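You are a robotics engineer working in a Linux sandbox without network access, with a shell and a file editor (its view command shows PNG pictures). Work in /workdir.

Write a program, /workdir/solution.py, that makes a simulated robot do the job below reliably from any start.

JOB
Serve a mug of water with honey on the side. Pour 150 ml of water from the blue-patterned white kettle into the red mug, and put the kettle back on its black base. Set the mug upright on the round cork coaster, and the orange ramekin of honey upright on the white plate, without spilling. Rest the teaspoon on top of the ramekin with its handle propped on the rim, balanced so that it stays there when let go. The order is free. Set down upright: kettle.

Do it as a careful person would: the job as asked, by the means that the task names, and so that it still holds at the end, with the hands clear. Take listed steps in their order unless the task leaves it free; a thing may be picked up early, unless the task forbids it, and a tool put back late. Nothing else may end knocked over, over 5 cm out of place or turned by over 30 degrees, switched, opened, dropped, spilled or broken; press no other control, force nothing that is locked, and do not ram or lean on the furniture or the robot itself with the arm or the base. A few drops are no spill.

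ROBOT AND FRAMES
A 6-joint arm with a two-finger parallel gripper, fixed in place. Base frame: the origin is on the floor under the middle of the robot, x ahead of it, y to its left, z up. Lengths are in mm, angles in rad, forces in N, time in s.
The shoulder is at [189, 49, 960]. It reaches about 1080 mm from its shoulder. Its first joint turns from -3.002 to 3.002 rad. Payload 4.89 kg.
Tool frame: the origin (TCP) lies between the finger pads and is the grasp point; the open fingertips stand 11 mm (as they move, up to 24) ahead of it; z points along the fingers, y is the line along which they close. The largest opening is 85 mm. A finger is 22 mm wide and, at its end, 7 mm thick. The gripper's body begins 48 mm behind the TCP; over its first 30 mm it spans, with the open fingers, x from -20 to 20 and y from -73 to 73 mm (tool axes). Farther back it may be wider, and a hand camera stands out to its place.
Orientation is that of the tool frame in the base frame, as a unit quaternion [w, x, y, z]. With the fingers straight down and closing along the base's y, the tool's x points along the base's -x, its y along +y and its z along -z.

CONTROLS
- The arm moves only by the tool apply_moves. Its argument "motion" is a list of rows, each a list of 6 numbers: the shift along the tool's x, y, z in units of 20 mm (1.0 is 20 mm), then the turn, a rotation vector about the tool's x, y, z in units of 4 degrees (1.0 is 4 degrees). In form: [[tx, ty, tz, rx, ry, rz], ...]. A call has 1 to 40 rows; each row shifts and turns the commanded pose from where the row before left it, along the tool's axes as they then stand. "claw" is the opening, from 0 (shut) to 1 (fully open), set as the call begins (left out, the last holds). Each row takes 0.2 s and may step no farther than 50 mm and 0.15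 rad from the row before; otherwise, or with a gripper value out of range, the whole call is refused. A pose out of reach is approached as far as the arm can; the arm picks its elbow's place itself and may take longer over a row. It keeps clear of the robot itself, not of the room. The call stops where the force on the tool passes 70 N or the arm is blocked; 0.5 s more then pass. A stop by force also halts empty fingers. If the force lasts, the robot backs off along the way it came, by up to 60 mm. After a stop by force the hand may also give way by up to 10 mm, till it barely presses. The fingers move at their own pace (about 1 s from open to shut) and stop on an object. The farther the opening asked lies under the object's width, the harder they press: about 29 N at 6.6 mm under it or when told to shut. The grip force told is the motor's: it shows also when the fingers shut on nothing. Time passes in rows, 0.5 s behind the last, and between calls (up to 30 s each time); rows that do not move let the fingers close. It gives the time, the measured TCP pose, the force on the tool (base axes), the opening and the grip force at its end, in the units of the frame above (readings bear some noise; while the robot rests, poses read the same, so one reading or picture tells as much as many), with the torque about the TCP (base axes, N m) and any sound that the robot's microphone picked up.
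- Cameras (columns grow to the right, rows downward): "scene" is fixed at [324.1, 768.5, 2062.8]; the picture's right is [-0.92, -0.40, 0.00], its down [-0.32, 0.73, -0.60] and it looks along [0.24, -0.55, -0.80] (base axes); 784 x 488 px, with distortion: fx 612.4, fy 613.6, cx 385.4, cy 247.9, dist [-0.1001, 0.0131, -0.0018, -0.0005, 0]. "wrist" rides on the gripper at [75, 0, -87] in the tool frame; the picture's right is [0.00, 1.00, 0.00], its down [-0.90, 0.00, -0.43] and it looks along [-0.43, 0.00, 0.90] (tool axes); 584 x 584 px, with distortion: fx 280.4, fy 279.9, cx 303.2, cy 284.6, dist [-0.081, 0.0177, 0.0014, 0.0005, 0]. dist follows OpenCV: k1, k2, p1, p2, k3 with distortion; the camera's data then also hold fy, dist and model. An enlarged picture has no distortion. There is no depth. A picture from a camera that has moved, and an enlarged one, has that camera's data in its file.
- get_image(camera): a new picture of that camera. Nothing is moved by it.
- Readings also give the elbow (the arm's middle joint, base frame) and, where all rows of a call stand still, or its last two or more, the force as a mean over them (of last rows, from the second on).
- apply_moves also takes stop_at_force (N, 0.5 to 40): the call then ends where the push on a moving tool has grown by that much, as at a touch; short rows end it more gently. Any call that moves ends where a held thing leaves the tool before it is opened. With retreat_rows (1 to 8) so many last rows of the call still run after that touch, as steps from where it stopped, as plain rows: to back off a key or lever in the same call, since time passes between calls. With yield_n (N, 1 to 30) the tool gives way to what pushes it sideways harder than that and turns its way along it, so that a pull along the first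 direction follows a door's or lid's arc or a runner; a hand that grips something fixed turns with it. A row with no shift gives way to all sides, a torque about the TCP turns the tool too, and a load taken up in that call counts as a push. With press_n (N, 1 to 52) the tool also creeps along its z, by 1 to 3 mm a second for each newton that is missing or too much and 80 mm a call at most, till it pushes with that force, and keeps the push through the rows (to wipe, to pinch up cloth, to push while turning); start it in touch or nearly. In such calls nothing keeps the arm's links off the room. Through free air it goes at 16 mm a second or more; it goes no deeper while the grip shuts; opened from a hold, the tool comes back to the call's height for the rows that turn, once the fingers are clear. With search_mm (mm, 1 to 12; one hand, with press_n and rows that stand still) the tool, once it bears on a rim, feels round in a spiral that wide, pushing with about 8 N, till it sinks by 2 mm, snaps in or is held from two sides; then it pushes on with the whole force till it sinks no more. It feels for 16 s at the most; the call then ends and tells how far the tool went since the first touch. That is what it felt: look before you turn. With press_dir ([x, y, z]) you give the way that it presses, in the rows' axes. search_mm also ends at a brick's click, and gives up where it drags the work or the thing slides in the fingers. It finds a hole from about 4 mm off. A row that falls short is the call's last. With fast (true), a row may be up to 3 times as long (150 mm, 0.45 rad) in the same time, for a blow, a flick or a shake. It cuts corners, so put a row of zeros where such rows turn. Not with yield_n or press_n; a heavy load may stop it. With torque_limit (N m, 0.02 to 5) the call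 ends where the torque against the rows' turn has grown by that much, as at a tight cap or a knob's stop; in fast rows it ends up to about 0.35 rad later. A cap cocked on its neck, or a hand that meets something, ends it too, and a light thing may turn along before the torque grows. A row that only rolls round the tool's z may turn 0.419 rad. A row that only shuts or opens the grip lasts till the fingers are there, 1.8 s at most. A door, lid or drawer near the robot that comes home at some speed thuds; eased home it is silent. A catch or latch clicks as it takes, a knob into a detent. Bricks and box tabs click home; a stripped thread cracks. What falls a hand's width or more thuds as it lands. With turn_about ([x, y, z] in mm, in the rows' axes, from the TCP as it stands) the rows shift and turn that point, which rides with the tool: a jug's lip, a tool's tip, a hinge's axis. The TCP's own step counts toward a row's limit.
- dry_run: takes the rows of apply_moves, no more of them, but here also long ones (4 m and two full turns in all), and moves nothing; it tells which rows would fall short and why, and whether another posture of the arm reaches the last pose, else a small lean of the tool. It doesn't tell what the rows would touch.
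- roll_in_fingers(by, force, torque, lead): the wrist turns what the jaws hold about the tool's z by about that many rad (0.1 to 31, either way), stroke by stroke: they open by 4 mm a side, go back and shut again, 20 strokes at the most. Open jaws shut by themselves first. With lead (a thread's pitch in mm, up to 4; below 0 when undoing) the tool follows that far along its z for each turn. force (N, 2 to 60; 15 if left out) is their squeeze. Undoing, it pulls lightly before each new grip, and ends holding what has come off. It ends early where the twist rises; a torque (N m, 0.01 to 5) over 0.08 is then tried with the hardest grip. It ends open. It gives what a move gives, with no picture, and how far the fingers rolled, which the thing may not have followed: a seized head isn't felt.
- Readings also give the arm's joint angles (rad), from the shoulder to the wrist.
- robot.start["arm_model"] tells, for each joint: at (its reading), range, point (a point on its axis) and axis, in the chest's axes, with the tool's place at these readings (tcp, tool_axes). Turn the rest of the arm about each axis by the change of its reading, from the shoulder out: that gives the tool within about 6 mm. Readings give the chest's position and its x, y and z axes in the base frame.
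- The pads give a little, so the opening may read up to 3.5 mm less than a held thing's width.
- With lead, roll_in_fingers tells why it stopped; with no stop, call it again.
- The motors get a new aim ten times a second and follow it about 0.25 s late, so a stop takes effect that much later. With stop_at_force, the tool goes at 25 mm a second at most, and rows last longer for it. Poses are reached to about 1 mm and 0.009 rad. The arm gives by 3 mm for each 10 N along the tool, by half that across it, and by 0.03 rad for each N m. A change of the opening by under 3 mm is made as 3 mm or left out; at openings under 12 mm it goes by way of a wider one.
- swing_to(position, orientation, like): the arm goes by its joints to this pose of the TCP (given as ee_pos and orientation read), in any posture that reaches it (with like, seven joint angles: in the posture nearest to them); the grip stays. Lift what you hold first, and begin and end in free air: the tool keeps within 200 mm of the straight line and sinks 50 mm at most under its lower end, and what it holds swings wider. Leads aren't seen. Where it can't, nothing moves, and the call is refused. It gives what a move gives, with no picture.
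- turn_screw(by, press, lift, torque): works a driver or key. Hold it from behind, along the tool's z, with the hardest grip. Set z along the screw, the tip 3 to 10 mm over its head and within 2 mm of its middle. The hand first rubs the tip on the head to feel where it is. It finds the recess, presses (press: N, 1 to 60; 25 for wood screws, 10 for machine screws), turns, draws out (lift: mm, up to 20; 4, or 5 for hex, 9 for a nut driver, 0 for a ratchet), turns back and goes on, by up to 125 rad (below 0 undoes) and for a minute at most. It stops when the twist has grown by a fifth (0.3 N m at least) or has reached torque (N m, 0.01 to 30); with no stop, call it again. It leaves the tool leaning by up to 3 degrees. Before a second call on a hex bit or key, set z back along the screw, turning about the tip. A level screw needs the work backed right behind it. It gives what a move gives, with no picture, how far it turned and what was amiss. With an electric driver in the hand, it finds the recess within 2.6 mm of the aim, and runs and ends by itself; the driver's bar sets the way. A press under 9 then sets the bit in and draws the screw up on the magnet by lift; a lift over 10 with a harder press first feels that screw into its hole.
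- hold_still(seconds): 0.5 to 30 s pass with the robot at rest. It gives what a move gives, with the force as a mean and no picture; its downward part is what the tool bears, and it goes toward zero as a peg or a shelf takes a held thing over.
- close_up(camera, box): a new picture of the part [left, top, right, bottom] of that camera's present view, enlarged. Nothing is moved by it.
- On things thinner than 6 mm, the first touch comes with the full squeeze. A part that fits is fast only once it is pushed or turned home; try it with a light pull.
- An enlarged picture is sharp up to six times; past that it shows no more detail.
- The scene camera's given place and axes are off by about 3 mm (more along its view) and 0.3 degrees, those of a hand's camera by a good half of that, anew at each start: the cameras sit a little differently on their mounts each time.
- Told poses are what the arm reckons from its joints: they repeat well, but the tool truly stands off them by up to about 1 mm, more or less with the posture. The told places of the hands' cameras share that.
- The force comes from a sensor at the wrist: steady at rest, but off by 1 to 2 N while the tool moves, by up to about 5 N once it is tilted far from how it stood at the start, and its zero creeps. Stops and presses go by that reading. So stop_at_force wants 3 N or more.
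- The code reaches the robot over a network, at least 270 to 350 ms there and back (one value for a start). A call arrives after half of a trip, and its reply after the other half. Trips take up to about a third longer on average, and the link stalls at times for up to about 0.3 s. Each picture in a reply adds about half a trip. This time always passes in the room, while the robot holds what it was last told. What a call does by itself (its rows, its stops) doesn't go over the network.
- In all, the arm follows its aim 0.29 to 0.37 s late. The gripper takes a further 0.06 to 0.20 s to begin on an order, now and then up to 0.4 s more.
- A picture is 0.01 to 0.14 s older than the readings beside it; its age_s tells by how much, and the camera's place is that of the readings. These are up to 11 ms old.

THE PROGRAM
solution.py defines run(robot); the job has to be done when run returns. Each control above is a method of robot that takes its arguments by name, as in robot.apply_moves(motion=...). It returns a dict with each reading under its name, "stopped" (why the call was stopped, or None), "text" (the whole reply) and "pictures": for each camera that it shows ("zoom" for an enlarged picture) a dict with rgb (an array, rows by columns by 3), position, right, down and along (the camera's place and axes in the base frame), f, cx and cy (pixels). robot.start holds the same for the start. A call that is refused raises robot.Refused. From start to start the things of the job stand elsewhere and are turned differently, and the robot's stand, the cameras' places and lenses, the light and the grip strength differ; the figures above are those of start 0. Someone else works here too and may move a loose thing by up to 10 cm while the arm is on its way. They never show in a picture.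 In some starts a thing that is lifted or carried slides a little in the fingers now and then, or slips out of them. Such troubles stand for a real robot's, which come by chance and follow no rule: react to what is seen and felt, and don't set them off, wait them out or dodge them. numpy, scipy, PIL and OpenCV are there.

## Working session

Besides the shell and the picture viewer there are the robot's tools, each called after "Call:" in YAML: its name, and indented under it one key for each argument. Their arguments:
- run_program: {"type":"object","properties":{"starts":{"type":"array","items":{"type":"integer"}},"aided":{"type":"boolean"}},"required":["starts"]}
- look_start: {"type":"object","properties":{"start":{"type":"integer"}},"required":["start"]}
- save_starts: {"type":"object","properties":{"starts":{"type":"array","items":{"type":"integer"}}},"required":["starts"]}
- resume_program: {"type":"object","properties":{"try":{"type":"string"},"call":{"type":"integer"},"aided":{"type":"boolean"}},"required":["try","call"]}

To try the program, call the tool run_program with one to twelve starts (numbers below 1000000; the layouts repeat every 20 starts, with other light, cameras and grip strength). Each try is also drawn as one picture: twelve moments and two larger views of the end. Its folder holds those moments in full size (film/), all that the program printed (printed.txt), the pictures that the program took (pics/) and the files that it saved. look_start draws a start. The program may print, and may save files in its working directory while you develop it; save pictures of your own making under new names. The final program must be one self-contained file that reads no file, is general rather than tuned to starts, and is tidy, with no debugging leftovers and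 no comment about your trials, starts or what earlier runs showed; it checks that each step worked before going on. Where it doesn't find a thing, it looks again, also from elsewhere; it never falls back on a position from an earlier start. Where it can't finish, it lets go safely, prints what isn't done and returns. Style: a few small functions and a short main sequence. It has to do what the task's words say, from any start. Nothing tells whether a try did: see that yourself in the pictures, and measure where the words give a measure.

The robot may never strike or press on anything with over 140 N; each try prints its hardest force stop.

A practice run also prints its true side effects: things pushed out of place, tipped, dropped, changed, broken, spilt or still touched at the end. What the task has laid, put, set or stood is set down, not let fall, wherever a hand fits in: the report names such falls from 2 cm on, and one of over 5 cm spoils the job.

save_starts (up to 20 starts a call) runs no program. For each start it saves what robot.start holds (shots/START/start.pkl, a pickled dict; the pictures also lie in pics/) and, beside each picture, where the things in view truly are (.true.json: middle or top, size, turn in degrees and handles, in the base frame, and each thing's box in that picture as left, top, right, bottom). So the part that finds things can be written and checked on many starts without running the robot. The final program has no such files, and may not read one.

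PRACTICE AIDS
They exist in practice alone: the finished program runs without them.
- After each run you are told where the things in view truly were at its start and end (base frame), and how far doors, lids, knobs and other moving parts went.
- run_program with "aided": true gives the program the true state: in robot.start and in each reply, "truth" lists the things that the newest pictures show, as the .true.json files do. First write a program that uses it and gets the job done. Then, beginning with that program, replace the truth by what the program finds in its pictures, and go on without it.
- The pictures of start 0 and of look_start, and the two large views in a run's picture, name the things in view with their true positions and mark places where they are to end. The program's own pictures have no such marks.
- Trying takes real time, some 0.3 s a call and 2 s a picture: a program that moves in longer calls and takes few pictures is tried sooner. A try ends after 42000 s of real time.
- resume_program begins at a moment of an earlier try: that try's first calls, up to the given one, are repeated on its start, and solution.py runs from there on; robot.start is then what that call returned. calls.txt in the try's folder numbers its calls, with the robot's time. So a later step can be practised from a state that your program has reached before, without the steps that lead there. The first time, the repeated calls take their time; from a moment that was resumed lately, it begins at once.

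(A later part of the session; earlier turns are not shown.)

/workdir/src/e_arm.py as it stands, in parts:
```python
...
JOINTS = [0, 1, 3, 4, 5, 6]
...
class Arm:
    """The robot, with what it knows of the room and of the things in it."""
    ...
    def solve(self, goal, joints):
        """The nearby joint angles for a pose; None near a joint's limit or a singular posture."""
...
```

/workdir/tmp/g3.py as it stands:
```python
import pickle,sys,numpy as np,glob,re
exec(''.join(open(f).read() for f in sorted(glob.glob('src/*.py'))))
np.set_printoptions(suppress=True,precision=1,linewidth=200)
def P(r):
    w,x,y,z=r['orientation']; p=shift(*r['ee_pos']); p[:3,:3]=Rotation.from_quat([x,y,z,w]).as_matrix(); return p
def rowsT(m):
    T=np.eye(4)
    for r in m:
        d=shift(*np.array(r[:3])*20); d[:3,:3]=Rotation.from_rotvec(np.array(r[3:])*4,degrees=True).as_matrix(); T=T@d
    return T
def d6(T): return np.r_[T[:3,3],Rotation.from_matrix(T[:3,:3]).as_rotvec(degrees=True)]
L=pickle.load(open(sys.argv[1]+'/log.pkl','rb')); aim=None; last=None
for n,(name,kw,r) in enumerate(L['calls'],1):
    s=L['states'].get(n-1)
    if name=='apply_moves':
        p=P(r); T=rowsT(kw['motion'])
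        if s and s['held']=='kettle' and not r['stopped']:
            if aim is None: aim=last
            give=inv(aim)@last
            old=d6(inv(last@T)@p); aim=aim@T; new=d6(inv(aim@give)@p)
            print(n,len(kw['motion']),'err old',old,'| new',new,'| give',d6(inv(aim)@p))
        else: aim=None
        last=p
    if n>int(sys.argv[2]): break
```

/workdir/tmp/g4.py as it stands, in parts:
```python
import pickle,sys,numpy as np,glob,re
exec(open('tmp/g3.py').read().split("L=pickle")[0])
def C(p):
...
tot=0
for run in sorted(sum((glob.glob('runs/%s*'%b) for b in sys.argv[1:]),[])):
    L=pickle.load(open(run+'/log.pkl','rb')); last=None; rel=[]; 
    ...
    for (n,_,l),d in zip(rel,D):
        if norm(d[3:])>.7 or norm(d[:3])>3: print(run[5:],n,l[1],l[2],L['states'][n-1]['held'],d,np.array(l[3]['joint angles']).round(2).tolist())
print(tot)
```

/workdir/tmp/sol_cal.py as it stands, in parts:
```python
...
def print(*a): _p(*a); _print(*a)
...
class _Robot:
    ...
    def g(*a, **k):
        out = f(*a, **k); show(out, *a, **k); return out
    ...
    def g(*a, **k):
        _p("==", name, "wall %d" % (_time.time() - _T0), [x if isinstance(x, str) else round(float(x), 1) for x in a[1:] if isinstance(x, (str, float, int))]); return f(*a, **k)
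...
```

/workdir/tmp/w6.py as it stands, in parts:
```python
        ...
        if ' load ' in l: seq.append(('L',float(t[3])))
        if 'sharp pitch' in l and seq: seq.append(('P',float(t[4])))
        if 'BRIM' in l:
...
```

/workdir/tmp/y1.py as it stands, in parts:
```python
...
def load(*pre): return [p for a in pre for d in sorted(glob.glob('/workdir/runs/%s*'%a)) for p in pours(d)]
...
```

```bash
cd /workdir; cat > tmp/g5.py <<'EOF'
import pickle,sys,numpy as np,glob,re
exec(open('tmp/g3.py').read().split("L=pickle")[0].replace("for f in sorted(glob.glob('src/*.py'))))","for f in sorted(glob.glob('src/*.py'))).replace('joints[2] > 0.3','joints[2] > -9').replace('norm(error) < 1','norm(error) < .1').replace('range(12):\\n            pose, points','range(60):\\n            pose, points'))"))
np.set_printoptions(precision=2)
for run in sorted(sum((glob.glob('runs/%s*'%b) for b in sys.argv[1:]),[])):
    L=pickle.load(open(run+'/log.pkl','rb')); aim=None; last=None
    for n,(name,kw,r) in enumerate(L['calls'],1):
        s=L['states'].get(n-1)
        if name=='apply_moves':
            p=P(r); T=rowsT(kw['motion'])
            if s and s['held']=='kettle' and not r['stopped']:
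                if aim is None: aim=last
                aim=aim@T; g=d6(inv(aim)@p)
                if norm(g[3:])>1.6 and kw.get('claw') is None:
                    a=Arm.__new__(Arm); a.__dict__.update(s); q=np.array(r['joint angles'])[JOINTS]; q1=a.solve(p,q); q2=a.solve(aim,q+[0,0,.1,0,0,0])
                    print(run[5:],n,len(kw['motion']),'give',g.round(1),'q',q,'model-q',None if q1 is None else q1-q,'aim-model',None if q2 is None or q1 is None else q2-q1)
            else: aim=None
            last=p
EOF
python3 tmp/g5.py 023 022 | cut -c1-210
```

```text
022_start202 164 21 give [ 1.  -0.8 -0.3 -1.5 -1.8 -1.2] q [-0.01  1.09  0.41 -0.17 -2.48  0.76] model-q [ 0.  0. -0. -0. -0. -0.] aim-model [ 0.   -0.04  0.1   0.13 -0.   -0.03]
022_start205 324 21 give [ 1.8  0.9  0.3 -1.5 -1.4 -1.2] q [-0.11  1.17  0.26 -0.17 -2.22  0.75] model-q [ 0.    0.01 -0.01 -0.01  0.    0.  ] aim-model [ 0.   -0.04  0.1   0.11  0.   -0.01]
022_start207 144 18 give [ 0.   0.7  0.2 -0.6 -2.  -0.6] q [-0.1   1.15  0.25 -0.18 -2.25  0.32] model-q [ 0.    0.01 -0.01 -0.01  0.    0.  ] aim-model [ 0.   -0.04  0.11  0.11 -0.   -0.02]
022_start214 136 18 give [ 0.   0.2 -1.5 -1.1 -1.9 -0.8] q [-0.01  1.22  0.16 -0.22 -2.35  0.6 ] model-q [ 0.  0.  0. -0.  0.  0.] aim-model [-0.   -0.05  0.13  0.13 -0.   -0.02]
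022_start215 142 21 give [-0.3  0.7  0.3 -1.8 -1.7 -0.6] q [ 0.04  1.2   0.31  0.15 -2.52  0.64] model-q [-0. -0.  0.  0.  0.  0.] aim-model [-0.   -0.04  0.12  0.15  0.01 -0.05]
022_start215 222 21 give [ 0.  -0.3  1.5 -1.9 -1.6 -0.9] q [ 0.03  1.24  0.18  0.03 -2.51  0.62] model-q [-0.  0. -0. -0.  0.  0.] aim-model [-0.   -0.08  0.19  0.18  0.01 -0.04]
022_start219 152 18 give [ 2.   0.8 -0.4 -1.3 -1.6 -1.1] q [-0.01  1.19  0.23 -0.18 -2.35  0.69] model-q [-0.    0.01 -0.02 -0.01  0.    0.  ] aim-model [ 0.   -0.04  0.1   0.11 -0.   -0.02]
023_start1008 111 30 give [ 1.  -0.5  1.3  0.6  2.2 -1.9] q [-0.22 -0.44  2.25  0.32 -0.56  0.26] model-q [-0.  0.  0.  0.  0.  0.] aim-model [-0.01  0.01 -0.03 -0.09  0.   -0.03]
023_start1009 246 28 give [ 1.1  1.8 -0.9 -1.3 -2.6 -1.5] q [-0.08  1.25  0.07 -0.33 -2.33  0.41] model-q None aim-model None
023_start1010 98 21 give [ 1.4  2.8 -0.7 -2.5 -1.7 -0.6] q [ 0.07  1.24  0.13 -0.31 -2.57  1.  ] model-q None aim-model None
023_start1010 105 22 give [ 1.   1.7 -1.2 -2.4 -1.3 -0.7] q [ 0.06  1.21  0.22 -0.17 -2.56  1.02] model-q [ 0.    0.   -0.01 -0.    0.   -0.  ] aim-model [-0.   -0.07  0.16  0.18  0.01 -0.06]
023_start1015 94 20 give [ 0.7 -0.3  0.3 -1.5 -1.8 -0.6] q [ 0.01  1.2   0.27 -0.04 -2.44  0.54] model-q [ 0.    0.01 -0.01 -0.    0.   -0.  ] aim-model [-0.   -0.05  0.14  0.15  0.01 -0.04]
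023_start1019 98 18 give [ 0.3  0.5  0.8 -1.6 -1.5 -1.1] q [-0.01  1.17  0.29 -0.11 -2.34  0.63] model-q [-0.    0.01 -0.02 -0.01 -0.    0.  ] aim-model [-0.   -0.05  0.13  0.13  0.01 -0.02]
```

```bash
cd /workdir; python3 - <<'EOF'
import pickle,numpy as np
for s,a,b in ((1001,264,286),(1013,228,244)):
    L=pickle.load(open(f'/workdir/runs/023_start{s}/log.pkl','rb'))
    for n in range(a,min(b,len(L['calls'])+1)):
        name,kw,r=L['calls'][n-1]
        if 'ee_pos' in r: print(s,n,name,len(kw.get('motion',[])),r['ee_pos'],r['orientation'],r['joint angles'],(r['stopped'] or '')[:40])
print(L['states'][5]['limits'])
L=pickle.load(open(f'/workdir/runs/023_start1001/log.pkl','rb')); print(L['calls'][281][2]['text']); print(np.round(L['calls'][281][1]['motion'],2))
EOF
for s in 1008 1019 1017; do grep -E "spot base|take_kettle" runs/023_start$s/log.txt | cut -c1-100; grep -A4 "== take_kettle" runs/023_start$s/log.txt | grep "phi 5" | cut -c1-80; done; awk '$1>=250 && $1<=275' runs/023_start1001/log.txt | cut -c1-140
```

```text
1001 267 apply_moves 3 [596.0, -203.2, 950.4] [-0.001, 0.672, 0.74, 0.001] [-0.599, 0.258, 0.0, 1.785, 2.042, 1.569, 0.876] 
1001 268 apply_moves 12 [595.9, -202.6, 939.1] [-0.001, 0.672, 0.74, 0.001] [-0.599, 0.271, 0.0, 1.803, 2.072, 1.569, 0.876] stopped in row 10: the force on the tool
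1001 269 apply_moves 1 [596.0, -202.6, 941.2] [-0.001, 0.672, 0.74, 0.001] [-0.599, 0.267, 0.0, 1.799, 2.066, 1.569, 0.876] 
1001 270 apply_moves 4 [596.0, -202.6, 941.0] [-0.001, 0.672, 0.74, 0.001] [-0.599, 0.267, 0.0, 1.799, 2.066, 1.569, 0.876] 
1001 271 apply_moves 9 [595.8, -202.7, 1006.7] [-0.001, 0.672, 0.74, 0.001] [-0.599, 0.204, 0.0, 1.696, 1.901, 1.569, 0.876] 
1001 272 apply_moves 12 [753.7, -423.7, 1008.3] [-0.001, 0.693, 0.721, 0.002] [-0.716, 0.817, 0.0, 0.756, 1.571, 1.567, 0.815] 
1001 274 apply_moves 4 [750.3, -355.5, 1006.9] [0.003, 0.693, 0.721, -0.003] [-0.648, 0.7, 0.0, 0.963, 1.669, 1.578, 0.885] 
1001 275 apply_moves 25 [751.0, -355.6, 984.9] [0.001, 0.693, 0.721, 0.001] [-0.649, 0.709, 0.0, 1.005, 1.716, 1.569, 0.881] stopped in row 22: the force on the tool
1001 276 apply_moves 4 [751.0, -355.7, 984.9] [-0.003, 0.69, 0.724, 0.002] [-0.651, 0.714, 0.0, 0.993, 1.702, 1.566, 0.873] 
1001 277 apply_moves 4 [750.2, -356.0, 1029.2] [-0.003, 0.69, 0.724, 0.002] [-0.651, 0.702, 0.0, 0.901, 1.597, 1.566, 0.871] 
1001 278 apply_moves 4 [767.3, -401.8, 1101.4] [0.0, 0.558, 0.83, 0.002] [-0.682, 0.874, 0.0, 0.408, 1.283, 1.567, 0.503] 
1001 282 apply_moves 12 [691.1, -280.4, 1110.9] [0.0, 0.379, 0.926, -0.006] [-0.609, 0.454, 0.0, 1.091, 1.548, 1.581, 0.168] stopped in row 6: the arm was blocked; t
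1001 283 apply_moves 8 [686.4, -273.2, 1111.7] [-0.003, 0.363, 0.932, -0.002] [-0.606, 0.438, 0.0, 1.11, 1.543, 1.576, 0.138] stopped in row 2: the arm was blocked; t
1001 284 apply_moves 8 [682.5, -267.9, 1110.1] [-0.004, 0.356, 0.934, -0.001] [-0.604, 0.422, 0.0, 1.134, 1.55, 1.574, 0.124] stopped in row 2: the arm was blocked; t
1001 285 apply_moves 7 [560.0, -50.2, 1129.9] [-0.002, -0.002, 1.0, -0.001] [-0.368, -0.016, 0.0, 1.62, 1.602, 1.574, -0.374] 
1013 229 apply_moves 3 [439.5, -208.0, 949.9] [-0.001, 0.708, 0.707, -0.004] [-0.812, -0.07, 0.0, 2.152, 2.082, 1.58, 0.761] 
1013 230 apply_moves 12 [439.8, -208.3, 939.2] [0.0, 0.708, 0.707, 0.0] [-0.817, -0.056, 0.0, 2.169, 2.115, 1.571, 0.756] stopped in row 10: the force on the tool
1013 231 apply_moves 1 [439.8, -207.9, 941.3] [0.0, 0.708, 0.707, 0.0] [-0.817, -0.058, 0.0, 2.168, 2.108, 1.571, 0.756] 
1013 232 apply_moves 4 [439.9, -208.0, 941.4] [0.0, 0.708, 0.707, 0.0] [-0.815, -0.058, 0.0, 2.168, 2.108, 1.571, 0.756] 
1013 233 apply_moves 9 [439.6, -207.9, 1006.9] [0.0, 0.708, 0.707, 0.0] [-0.815, -0.136, 0.0, 2.049, 1.915, 1.571, 0.756] 
1013 234 apply_moves 15 [720.3, -403.9, 1007.6] [-0.001, 0.692, 0.722, 0.0] [-0.723, 0.696, 0.0, 0.965, 1.66, 1.573, 0.806] 
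1013 236 apply_moves 4 [718.5, -335.2, 1007.3] [-0.001, 0.692, 0.722, -0.001] [-0.653, 0.6, 0.0, 1.127, 1.726, 1.573, 0.876] 
1013 237 apply_moves 25 [718.6, -335.4, 987.5] [0.003, 0.692, 0.722, 0.0] [-0.653, 0.606, 0.0, 1.173, 1.784, 1.573, 0.876] stopped in row 19: the force on the tool
1013 238 apply_moves 4 [718.6, -335.4, 987.6] [0.003, 0.692, 0.722, 0.0] [-0.653, 0.606, 0.0, 1.173, 1.784, 1.573, 0.876] 
1013 239 apply_moves 4 [718.4, -335.2, 1032.5] [0.004, 0.692, 0.722, -0.001] [-0.653, 0.586, 0.0, 1.087, 1.681, 1.573, 0.876] 
1013 240 apply_moves 4 [734.9, -381.1, 1100.8] [-0.001, 0.555, 0.832, 0.002] [-0.688, 0.707, 0.0, 0.71, 1.415, 1.567, 0.489] 
[[-2.96706  2.96706]
 [-1.65806  1.95477]
 [ 0.03491  2.86234]
 [-1.15192  4.76475]
 [-2.96706  2.96706]
 [-3.05433  3.05433]]
time: 507.1
ee_pos: [691.1, -280.4, 1110.9]
orientation: [0.0, 0.379, 0.926, -0.006]
force: [-0.4, 0.1, 0.3]
ft_torque: [0.0, -0.04, 0.01]
finger_gap: 20.0
finger_force: 0.0
joint angles: [-0.609, 0.454, 0.0, 1.091, 1.548, 1.581, 0.168]
elbow: [217.0, -101.2, 1342.2]
joints allow a turn about the tool's z of: [2.793, -3.142]
the wrist leant on something, up to 51 N
chest position: [-0.7, -0.2, 959.8]
chest axes: [[1.0, 0.0001, 0.0008], [-0.0001, 1.0, 0.0002], [-0.0008, -0.0002, 1.0]]
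stops so far: 1
stopped in row 6: the arm was blocked; the commanded pose is now the measured one
[[ 1.68 -0.25 -0.12  0.01  0.   -1.41]
 [ 1.7  -0.08 -0.12  0.01  0.   -1.41]
 [ 1.7   0.09 -0.12  0.01  0.   -1.41]
 [ 1.68  0.26 -0.12  0.01  0.   -1.41]
 [ 1.65  0.42 -0.12  0.01  0.   -1.41]
 [ 1.6   0.58 -0.12  0.01 -0.   -1.41]
 [ 1.53  0.73 -0.12  0.01 -0.   -1.41]
 [ 1.45  0.88 -0.12  0.01 -0.   -1.41]
 [ 1.36  1.02 -0.12  0.   -0.   -1.41]
 [ 1.25  1.15 -0.12  0.   -0.   -1.41]
 [ 1.13  1.27 -0.12  0.   -0.   -1.41]
 [ 1.    1.37 -0.12  0.   -0.   -1.41]]
 30  54.1 == take_kettle wall 124 []
 83 155.4 spot base 130 score 0.61 [1036.   -39.3  915. ] 
 96 187.7 == take_kettle wall 2430 []
119 241.9 spot base 130 score 0.56 [1036.4  -39.   915. ] 
136 276.7 == take_kettle wall 3687 []
197 392.3 spot base 130 score 0.65 [1036.5  -39.2  915. ] 
210 422.6 == take_kettle wall 6296 []
263 526.8 spot base 130 score 0.63 [1036.7  -39.4  915. ] 
 37  70.7 kettle [1030.8  -36.3  933.4] tilt 0.1 pitch -0.1 beta 37.4 tcp [-120.
103 205.6 kettle [1030.6  -35.3  933.2] tilt 0.1 pitch -0.1 beta 38.1 tcp [-120.
143 294.0 kettle [1034.7  -37.   933.3] tilt 0.1 pitch -0.1 beta 37.9 tcp [-119.
217 439.5 kettle [1036.   -37.9  933.5] tilt 0.3 pitch -0.1 beta 37.6 tcp [-120.
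 44  79.0 == take_kettle wall 176 []
 97 183.4 spot base 130 score 0.53 [1105.8   39.1  915. ] 
114 220.0 == take_kettle wall 1497 []
169 329.1 spot base 130 score 0.53 [1104.8   39.5  915. ] 
182 361.4 == take_kettle wall 3357 []
235 469.3 spot base 130 score 0.55 [1104.7   39.9  915. ] 
250 504.4 == take_kettle wall 4475 []
301 608.9 spot base 130 score 0.55 [1104.8   40.1  915. ] 
 51  96.7 kettle [1109.    36.5  930.3] tilt 0.4 pitch -0.4 beta 37.5 tcp [-143.
121 237.3 kettle [1108.    37.4  930.3] tilt 0.3 pitch -0.2 beta 46.6 tcp [-130.
189 378.9 kettle [1109.6   38.   930.4] tilt 0.2 pitch -0.2 beta 50.9 tcp [-124.
257 521.9 kettle [1110.9   38.4  930.3] tilt 0.2 pitch -0.2 beta 50.0 tcp [-125.
 54  89.9 == take_kettle wall 215 []
123 212.6 spot base 130 score 0.54 [1035.4  -34.3  915. ] 
138 247.0 == take_kettle wall 3403 []
199 361.7 spot base 130 score 0.51 [1035.2  -34.8  915. ] 
212 392.5 == take_kettle wall 6180 []
273 505.2 spot base 130 score 0.53 [1035.2  -34.5  915. ] 
 61 106.5 kettle [1034.4  -35.9  931.5] tilt 0.1 pitch 0.0 beta 37.2 tcp [-124.4
145 264.7 kettle [1036.2  -36.   931.5] tilt 0.1 pitch -0.0 beta 36.8 tcp [-120.
219 409.2 kettle [1038.3  -38.1  931.5] tilt 0.2 pitch -0.0 beta 37.8 tcp [-121.
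250 456.7     apply_moves STOP stopped in row 9: the held thing left the tool; the commanded pose is now the measured one [570.9, -222.0, 10
250 456.7 Trouble: the arm fell short: stopped in row 9: the held thing left the tool; the commanded pose is now the measured one
252 460.7 == serve wall 4906 ['spoon', 'ramekin']
254 463.3 spot ramekin 140 score 1.00 [ 751.4 -361.5  920. ] 
254 463.3 == pick_up wall 4912 ['spoon']
257 466.4    spoon 70 0.17 
258 466.4    spoon 70 0.18 
259 466.4    spoon 70 0.27 
260 466.4    spoon 5 0.31 
261 466.4    spoon 70 0.56 
262 466.4    spoon 5 0.68 
262 466.4 spot spoon 140 score 0.68 [ 598.4 -222.7  915. ] 
265 473.8    spoon 6 0.63 
266 473.8    spoon 5 0.78 
266 473.8 spot spoon 6 score 0.78 [ 597.9 -218.7  915. ] 
267 478.0     apply_moves  None [596.0, -203.2, 950.4] F [-0.3, 0.1, 0.2] gap 20.0 0.1 []
268 480.8     apply_moves STOP stopped in row 10: the force on the tool changed by as much as was asked; the commanded pose now lies on the 
270 484.2     apply_moves  None [596.0, -202.6, 941.0] F [-0.4, 0.0, 0.4] gap 6.4 28.4 []
271 486.9 == carry_to wall 4960 ['ramekin']
273 490.3 spot ramekin 10 score 0.88 [ 750.9 -361.4  920. ] 
274 492.5 == set_down wall 4975 []
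275 497.8     apply_moves STOP stopped in row 22: the force on the tool changed by as much as was asked; the commanded pose now lies on the 
```

```bash
cd /workdir; for s in 1009 1013 1019 1017 1008; do echo "### $s"; grep -E "sharp pitch [67]|load|BRIM|WATER|== pour" runs/023_start$s/log.txt | cut -c11-60 | sed 's/ \+/ /g; s/sharp pitch/P/; s/side.*//; s/view.*//; s/wall [0-9]*//; s/ roll /@/; s/load /L/' | tr '\n' ' ' | sed 's/== pour/\n pour/g'; echo; done
```

```text
### 1009
WATER 0.0  
 pour  [] P 61.06   L1115.9@146.10 P 62.71   L1112.8@146.10  L1138.3@151.18 P 67.75   L1145.5@151.18  L1134.2@154.41 P 70.90   L1130.2@154.43  L1089.4@157.83 P 74.30   L1067.9@157.83  L1053.7@157.83 P 74.19  BRIM 74.19 WATER 85.1  
 pour  [77.2] P 60.64  P 68.89  P 70.54   L1054.7@162.11 P 77.06   L1030.2@162.11  L1024.1@162.11 P 76.99  BRIM 76.99 WATER 133.7  
 pour  [77.5] P 64.38  P 73.38   L1043.5@162.74 P 77.11   L1045.5@162.74  L1006.7@163.19 P 77.49   L999.6@163.19  L993.5@163.19 P 77.47  BRIM 77.47 WATER 162.7  
### 1013
WATER 0.0  
 pour  [] P 61.44   L1898.2@140.01 P 63.97   L1892.1@140.01  L1840.1@144.20 P 65.46   L1839.1@144.20  L1838.0@147.61 P 67.13   L1836.0@147.61  L1801.3@150.43 P 68.44   L1798.3@150.43  L1779.9@153.87 P 71.72   L1752.4@153.87  L1742.2@153.87 P 71.66  BRIM 71.66 WATER 94.4  
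 pour  [74.2] P 62.96  P 64.60  P 66.49  P 67.71   L1732.0@156.86 P 73.82   L1716.7@156.86  L1664.6@157.52 P 74.36   L1654.4@157.52  L1649.3@157.52 P 74.33  BRIM 74.33 WATER 162.7  
### 1019
WATER 0.0  
 pour  [] P 60.37   L1288.3@145.92 P 63.52   L1288.3@145.92  L1283.2@150.68 P 68.26   L1254.6@150.68  L1251.5@150.68 P 68.20  BRIM 68.20 WATER 0.0  
 pour  [] P 62.10  P 64.35   L1213.8@154.08 P 70.81   L1209.7@154.08  L1194.4@157.59 P 74.22   L1162.8@157.59  L1153.6@157.59 P 74.09  BRIM 74.09 WATER 107.8  
 pour  [76.0] P 66.12  P 70.78   L1132.2@159.48 P 76.24   L1117.9@159.48  L1112.8@159.48 P 76.18  BRIM 76.18 WATER 136.8  
 pour  [76.4] P 60.56  P 66.93  P 72.97   L1091.4@158.96 P 76.26   L1087.3@158.96  L1085.3@158.96 P 76.05  BRIM 76.05 WATER 142.0  
### 1017
WATER 0.0  
 pour  [] P 60.48   L1689.1@139.03 P 67.37   L1691.2@139.03  L1709.5@142.19 P 68.50   L1706.5@142.19  L1711.6@145.05 P 69.39   L1711.6@145.05  L1706.5@148.77 P 71.75   L1703.4@148.77  L1703.4@151.48 P 74.44   L1690.1@151.48  L1681.0@151.48 P 74.36  BRIM 74.36 WATER 64.4  
 pour  [78.3] P 60.27  P 67.48  P 67.96  P 70.04   L1622.8@154.96 P 77.12   L1607.5@155.03  L1633.0@156.32 P 78.32   L1620.8@156.32  L1616.7@156.32 P 78.30  BRIM 78.30 P 60.25  WATER 127.5  
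 pour  [78.8] P 61.08  P 65.80  P 70.81  P 75.41   L1597.3@158.56 P 78.59   L1594.3@158.56  L1594.3@158.82 P 78.77   L1593.2@158.82  L1589.2@158.82 P 78.83  BRIM 78.83 P 62.51  WATER 147.2  
### 1008
WATER 0.0  
 pour  [] P 61.84   L1800.3@139.77 P 67.92   L1793.2@139.77  L1792.1@142.71 P 70.38   L1785.0@142.69  L1777.9@142.69 P 70.34  BRIM 70.34 WATER 30.2  
 pour  [75.9] WATER 29.2  
 pour  [75.9] P 63.09  P 64.87  P 66.40   L1769.7@152.80 P 72.27   L1762.6@152.80  L1712.6@155.88 P 75.25   L1685.0@155.88  L1718.7@156.73 P 76.02   L1709.5@156.73  L1702.4@156.73 P 75.99  BRIM 75.99 WATER 137.9  
 pour  [76.2] P 64.90  P 72.24   L1700.3@161.38 P 76.14   L1696.3@161.38  L1690.1@161.38 P 76.07  BRIM 76.07 WATER 154.4  
```

```bash
cd /workdir; wc -l src/*.py; cat src/a_geometry.py src/b_vision.py
```

```text
  101 src/a_geometry.py
  135 src/b_vision.py
   39 src/c_spoon.py
  106 src/d_kettle_vision.py
  168 src/e_arm.py
  104 src/f_find.py
  132 src/g_carry.py
  217 src/h_pour.py
   63 src/z_main.py
 1065 total
"""Serve a mug of water with honey on the side.

Lengths are in mm and angles in degrees. A pose is a 4 x 4 matrix in the robot's base frame.
A thing's own frame has its origin under its middle; x points to the spout, or to the spoon's bowl.
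"""
from itertools import product

import cv2
import numpy as np
from numpy.linalg import inv, norm
from scipy.optimize import least_squares
from scipy.spatial.transform import Rotation

COUNTER = 915
FIRST_JOINT = (60, 0)
WANTED_ML = 150

# Radius and height of each thing, and the height at which it bears another.
SIZE = {"mug": (40, 93), "ramekin": (42, 41), "coaster": (48, 6), "plate": (85, 22),
        "spoon": (70, 8), "base": (89, 22)}
SEAT = {"coaster": 6, "plate": 5, "base": 16, "ramekin": 41}
MUG_DEPTH, ML_PER_MM = 89.3, 4.14


class Trouble(Exception):
    """A step did not work."""


# ---------------------------------------------------------------- geometry

def shift(x, y, z):
    pose = np.eye(4)
    pose[:3, 3] = x, y, z
    return pose


def spin(axis, degrees):
    pose = np.eye(4)
    pose[:3, :3] = Rotation.from_euler(axis, degrees, degrees=True).as_matrix()
    return pose


def nudged(pose, pivot, by):
    """The pose shifted along its own axes, and turned by a rotation vector about one of its points."""
    nudge = shift(*np.add(pivot, by[:3]))
    nudge[:3, :3] = Rotation.from_rotvec(by[3:], degrees=True).as_matrix()
    return pose @ nudge @ shift(*np.negative(pivot))


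def put(pose, points):
    """Points given in the frame of a pose, in the frame outside it."""
    return np.asarray(points, float) @ pose[:3, :3].T + pose[:3, 3]


def bearing(vector):
    return np.degrees(np.arctan2(vector[1], vector[0]))


def raised(pose, height):
    return shift(0, 0, height) @ pose


def apart(one, other):
    """The level distance between two poses."""
    return norm(one[:2, 3] - other[:2, 3])


def outward(pose):
    """The bearing of a pose from the robot's first joint."""
    return bearing(pose[:2, 3] - FIRST_JOINT)


def tilt_of(pose):
    return np.degrees(np.arccos(min(1.0, pose[2, 2])))


def circle(radius, z, count):
    angles = np.arange(count) * 2 * np.pi / count
    return np.c_[radius * np.cos(angles), radius * np.sin(angles), np.full(count, z)]


def in_steps(poses, length, degrees):
    """The way through the poses, without the first, in steps of at most this length and turn.

    The turn about the vertical is kept apart from the rest, so that what is level at both ends stays level.
    """
    for start, end in zip(poses, poses[1:]):
        way = end[:3, 3] - start[:3, 3]
        _, _, z, w = Rotation.from_matrix((end @ inv(start))[:3, :3]).as_quat(canonical=True)
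        yaw = 2 * bearing([w, z])
        rest = Rotation.from_matrix((spin("z", -yaw) @ end @ inv(start))[:3, :3]).as_rotvec(degrees=True)
        count = int(max(norm(way) / length, norm([yaw, *rest]) / degrees)) + 1
        for part in np.arange(1, count + 1) / count:
            turn = spin("z", part * yaw) @ nudged(np.eye(4), (0, 0, 0), (0, 0, 0, *(part * rest)))
            yield shift(*(start[:3, 3] + part * way)) @ turn @ shift(*-start[:3, 3]) @ start


def ramp(value, low, high):
    return np.clip((value - low) / (high - low), 0, 1)


# ---------------------------------------------------------------- pictures

class View:
    """A picture with its camera. Colours are logarithms, relative to the picture's usual grey."""

    def __init__(self, picture, robot=None, grey=None):
        self.robot = robot
        self.eye = np.array(picture["position"], float)
        self.axes = np.array([picture["right"], picture["down"], picture["along"]], float)
        self.focal = np.array([picture["f"], picture.get("fy", picture["f"])])
        self.middle = np.array([picture["cx"], picture["cy"]])
        self.lens = np.array(picture.get("dist", np.zeros(5)), float)
        rgb = np.log(picture["rgb"].astype(np.float32) + 4)
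        colour = np.dstack([rgb[..., 0] - rgb[..., 1], rgb[..., 1] - rgb[..., 2], rgb[..., 1]])
        lit = colour[..., 2] > np.percentile(colour[..., 2], 80) - 0.8
        self.grey = np.median(colour[lit], axis=0) if grey is None else grey
        self.colour = colour - self.grey

    def enlarged(self, point, radius):
        """A new picture of the part around a point, from the hand's camera as it still stands."""
        size = self.colour.shape[1::-1]
        half = min(1.2 * radius * self.focal[0] / norm(point - self.eye), min(size) / 2)
        middle = np.clip(self.pixels(point), half, np.subtract(size, half))
        box = np.r_[middle - half, middle + half].astype(int).tolist()
        return View(self.robot.close_up(camera="wrist", box=box)["pictures"]["zoom"], grey=self.grey)

    def pixels(self, points):
        x, y, depth = np.moveaxis((points - self.eye) @ self.axes.T, -1, 0)
        x, y = (np.clip(v / np.maximum(depth, 1), -1.6, 1.6) for v in (x, y))
        k1, k2, p1, p2, k3 = self.lens
        r2 = x * x + y * y
        gain = 1 + r2 * (k1 + r2 * (k2 + r2 * k3))
        bent = np.stack([x * gain + 2 * p1 * x * y + p2 * (r2 + 2 * x * x),
                         y * gain + 2 * p2 * x * y + p1 * (r2 + 2 * y * y)], axis=-1)
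        return bent * self.focal + self.middle

    def rays(self, pixels):
        if not len(pixels):
            return np.zeros((0, 3))
        flat = ((pixels - self.middle) / self.focal).reshape(-1, 1, 2)
        flat = cv2.undistortPoints(flat, np.eye(3), self.lens).reshape(-1, 2)
        rays = np.c_[flat, np.ones(len(flat))] @ self.axes
        return rays / norm(rays, axis=1, keepdims=True)

    def sample(self, points, grain):
        """Red over green, green over blue and brightness at a grid of points; NaN out of view."""
        distance = norm(points.reshape(-1, 3).mean(axis=0) - self.eye)
        smooth = cv2.GaussianBlur(self.colour, (0, 0), max(0.3, 0.5 * grain * self.focal[0] / distance))
        seen = cv2.remap(smooth, self.pixels(points).astype(np.float32), None, cv2.INTER_LINEAR,
                         borderValue=(np.nan,) * 3)
        return np.moveaxis(seen, -1, 0)

    def from_above(self, centre, z, cells, grain):
        """The level plane at height z as a map: rows run along y, columns along x."""
        offsets = np.arange(-cells, cells + 1) * grain
        x, y = np.meshgrid(centre[0] + offsets, centre[1] + offsets)
        return self.sample(np.dstack([x, y, np.full_like(x, z)]), grain)


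def mug_rim(rg, gb, light, at):
    red = rg - gb
    return ramp(at(red, 38.5) - at(red, 33.5), 0.06, 0.25) * ramp(at(red, 38.5), 0.05, 0.2)


def ramekin_rim(rg, gb, light, at):
    warm = rg + gb
    honey = cv2.dilate(np.nan_to_num(ramp(gb - rg, 0.25, 0.45)), np.ones((9, 9)))
    return ramp(at(rg, 39.5) - at(rg, 34.5), 0.03, 0.2) * ramp(at(warm, 39.5), 0.1, 0.4) * at(honey, 18).max(axis=0)


def coaster_edge(rg, gb, light, at):
    cork = ramp(np.hypot(rg - 0.24, gb - 0.34), 0.2, 0.09)
    return at(cork, 46) * at(cork, 41) * ramp(at(gb, 46) - at(gb, 50), 0.03, 0.25)


def plate_band(rg, gb, light, at):
    line = np.minimum(at(light, 73.5), at(light, 81.5)) - at(light, 77.5)
    return np.maximum(ramp(line, 0.03, 0.25), 0.5 * ramp(at(light, 82) - at(light, 88), 0.1, 0.3)) \
        * ramp(at(light, 68), -0.1, 0.1) * ramp(at(rg, 68), 0.15, 0.08)


def base_edge(rg, gb, light, at):
    return ramp(at(light, 91) - at(light, 87), 0.1, 0.8) * ramp(at(light, 80), -0.6, -0.9)


OUTLINE = {"mug": mug_rim, "ramekin": ramekin_rim, "coaster": coaster_edge, "plate": plate_band, "base": base_edge}


def best_circle(view, kind, near, reach, grain):
    """The place with the most of the thing's outline around it, and the share of the outline seen."""
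    cells, border = int(reach / grain), int(95 / grain)
    width = 2 * cells + 1

    def at(image, radius):
        corners = np.rint(circle(radius / grain, 0, 48)).astype(int) + border
        return np.stack([image[y:y + width, x:x + width] for x, y, _ in corners])

    colours = view.from_above(near, near[2] + SIZE[kind][1], cells + border, grain)
    score = np.nan_to_num(OUTLINE[kind](*colours, at)).mean(axis=0)
    row, column = np.unravel_index(score.argmax(), score.shape)
    rows, columns = np.nonzero(score >= 0.92 * score.max())
    peak = np.hypot(rows - row, columns - column) * grain < 5
    place = near + grain * np.array([columns[peak].mean() - cells, rows[peak].mean() - cells, 0])
    return shift(*place), score.max()


def mug_turn(view, mug):
    """The bearing of the mug's handle: where there is most red beside the mug; else behind it."""
    turns = bearing(mug[:3, 3] - view.eye) + np.arange(0, 360, 10)
    points = np.array([put(mug @ spin("z", turn), [(52, 0, 80), (62, 0, 78), (70, 0, 70), (76, 0, 58)])
                       for turn in turns])
    rg, gb, _ = view.sample(points, 2)
    ways = np.linspace(points, view.eye, 120) - mug[:3, 3]
    by_body = ((norm(ways[..., :2], axis=-1) < 44) & (ways[..., 2] < 96)).any(axis=0)
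    beyond = np.linspace(points, 2 * points - view.eye, 120) - mug[:3, 3]
    by_body |= ((norm(beyond[..., :2], axis=-1) < 44) & (beyond[..., 2] > 0)).any(axis=0)
    red = ((rg - gb > 0.15) & (rg > 0.3) & ~by_body).sum(axis=1)
    red = 2 * red + np.roll(red, 1) + np.roll(red, -1)
    return turns[red.argmax()]


def water_in(view, mug):
    """The water in the mug in ml, from the blue-grey band on its far wall; 0 if none is seen."""
    depths = np.arange(-10, 92, 0.25)
    far = shift(*mug[:3, 3]) @ spin("z", bearing(mug[:3, 3] - view.eye))
    wall = np.stack([put(far @ spin("z", turn), [(36.4, 0, 93 - depth) for depth in depths])
                     for turn in range(-36, 37, 2)], axis=1)
    rg, gb, _ = np.median(np.nan_to_num(view.sample(wall, 0.5)), axis=2)
    step = np.r_[-np.ones(8), 0, np.ones(8)] / 8
    rim = depths[np.convolve(rg, step, "same")[:80].argmax()]
    band = np.convolve(rg + gb, step, "same") * (depths > rim + 8) * (depths < 88)
    water = ML_PER_MM * (MUG_DEPTH - depths[band.argmax()] + rim)
    return water if band.max() > np.interp(water, [40, 120], [0.025, 0.05]) else 0      # shallow water is faint
```

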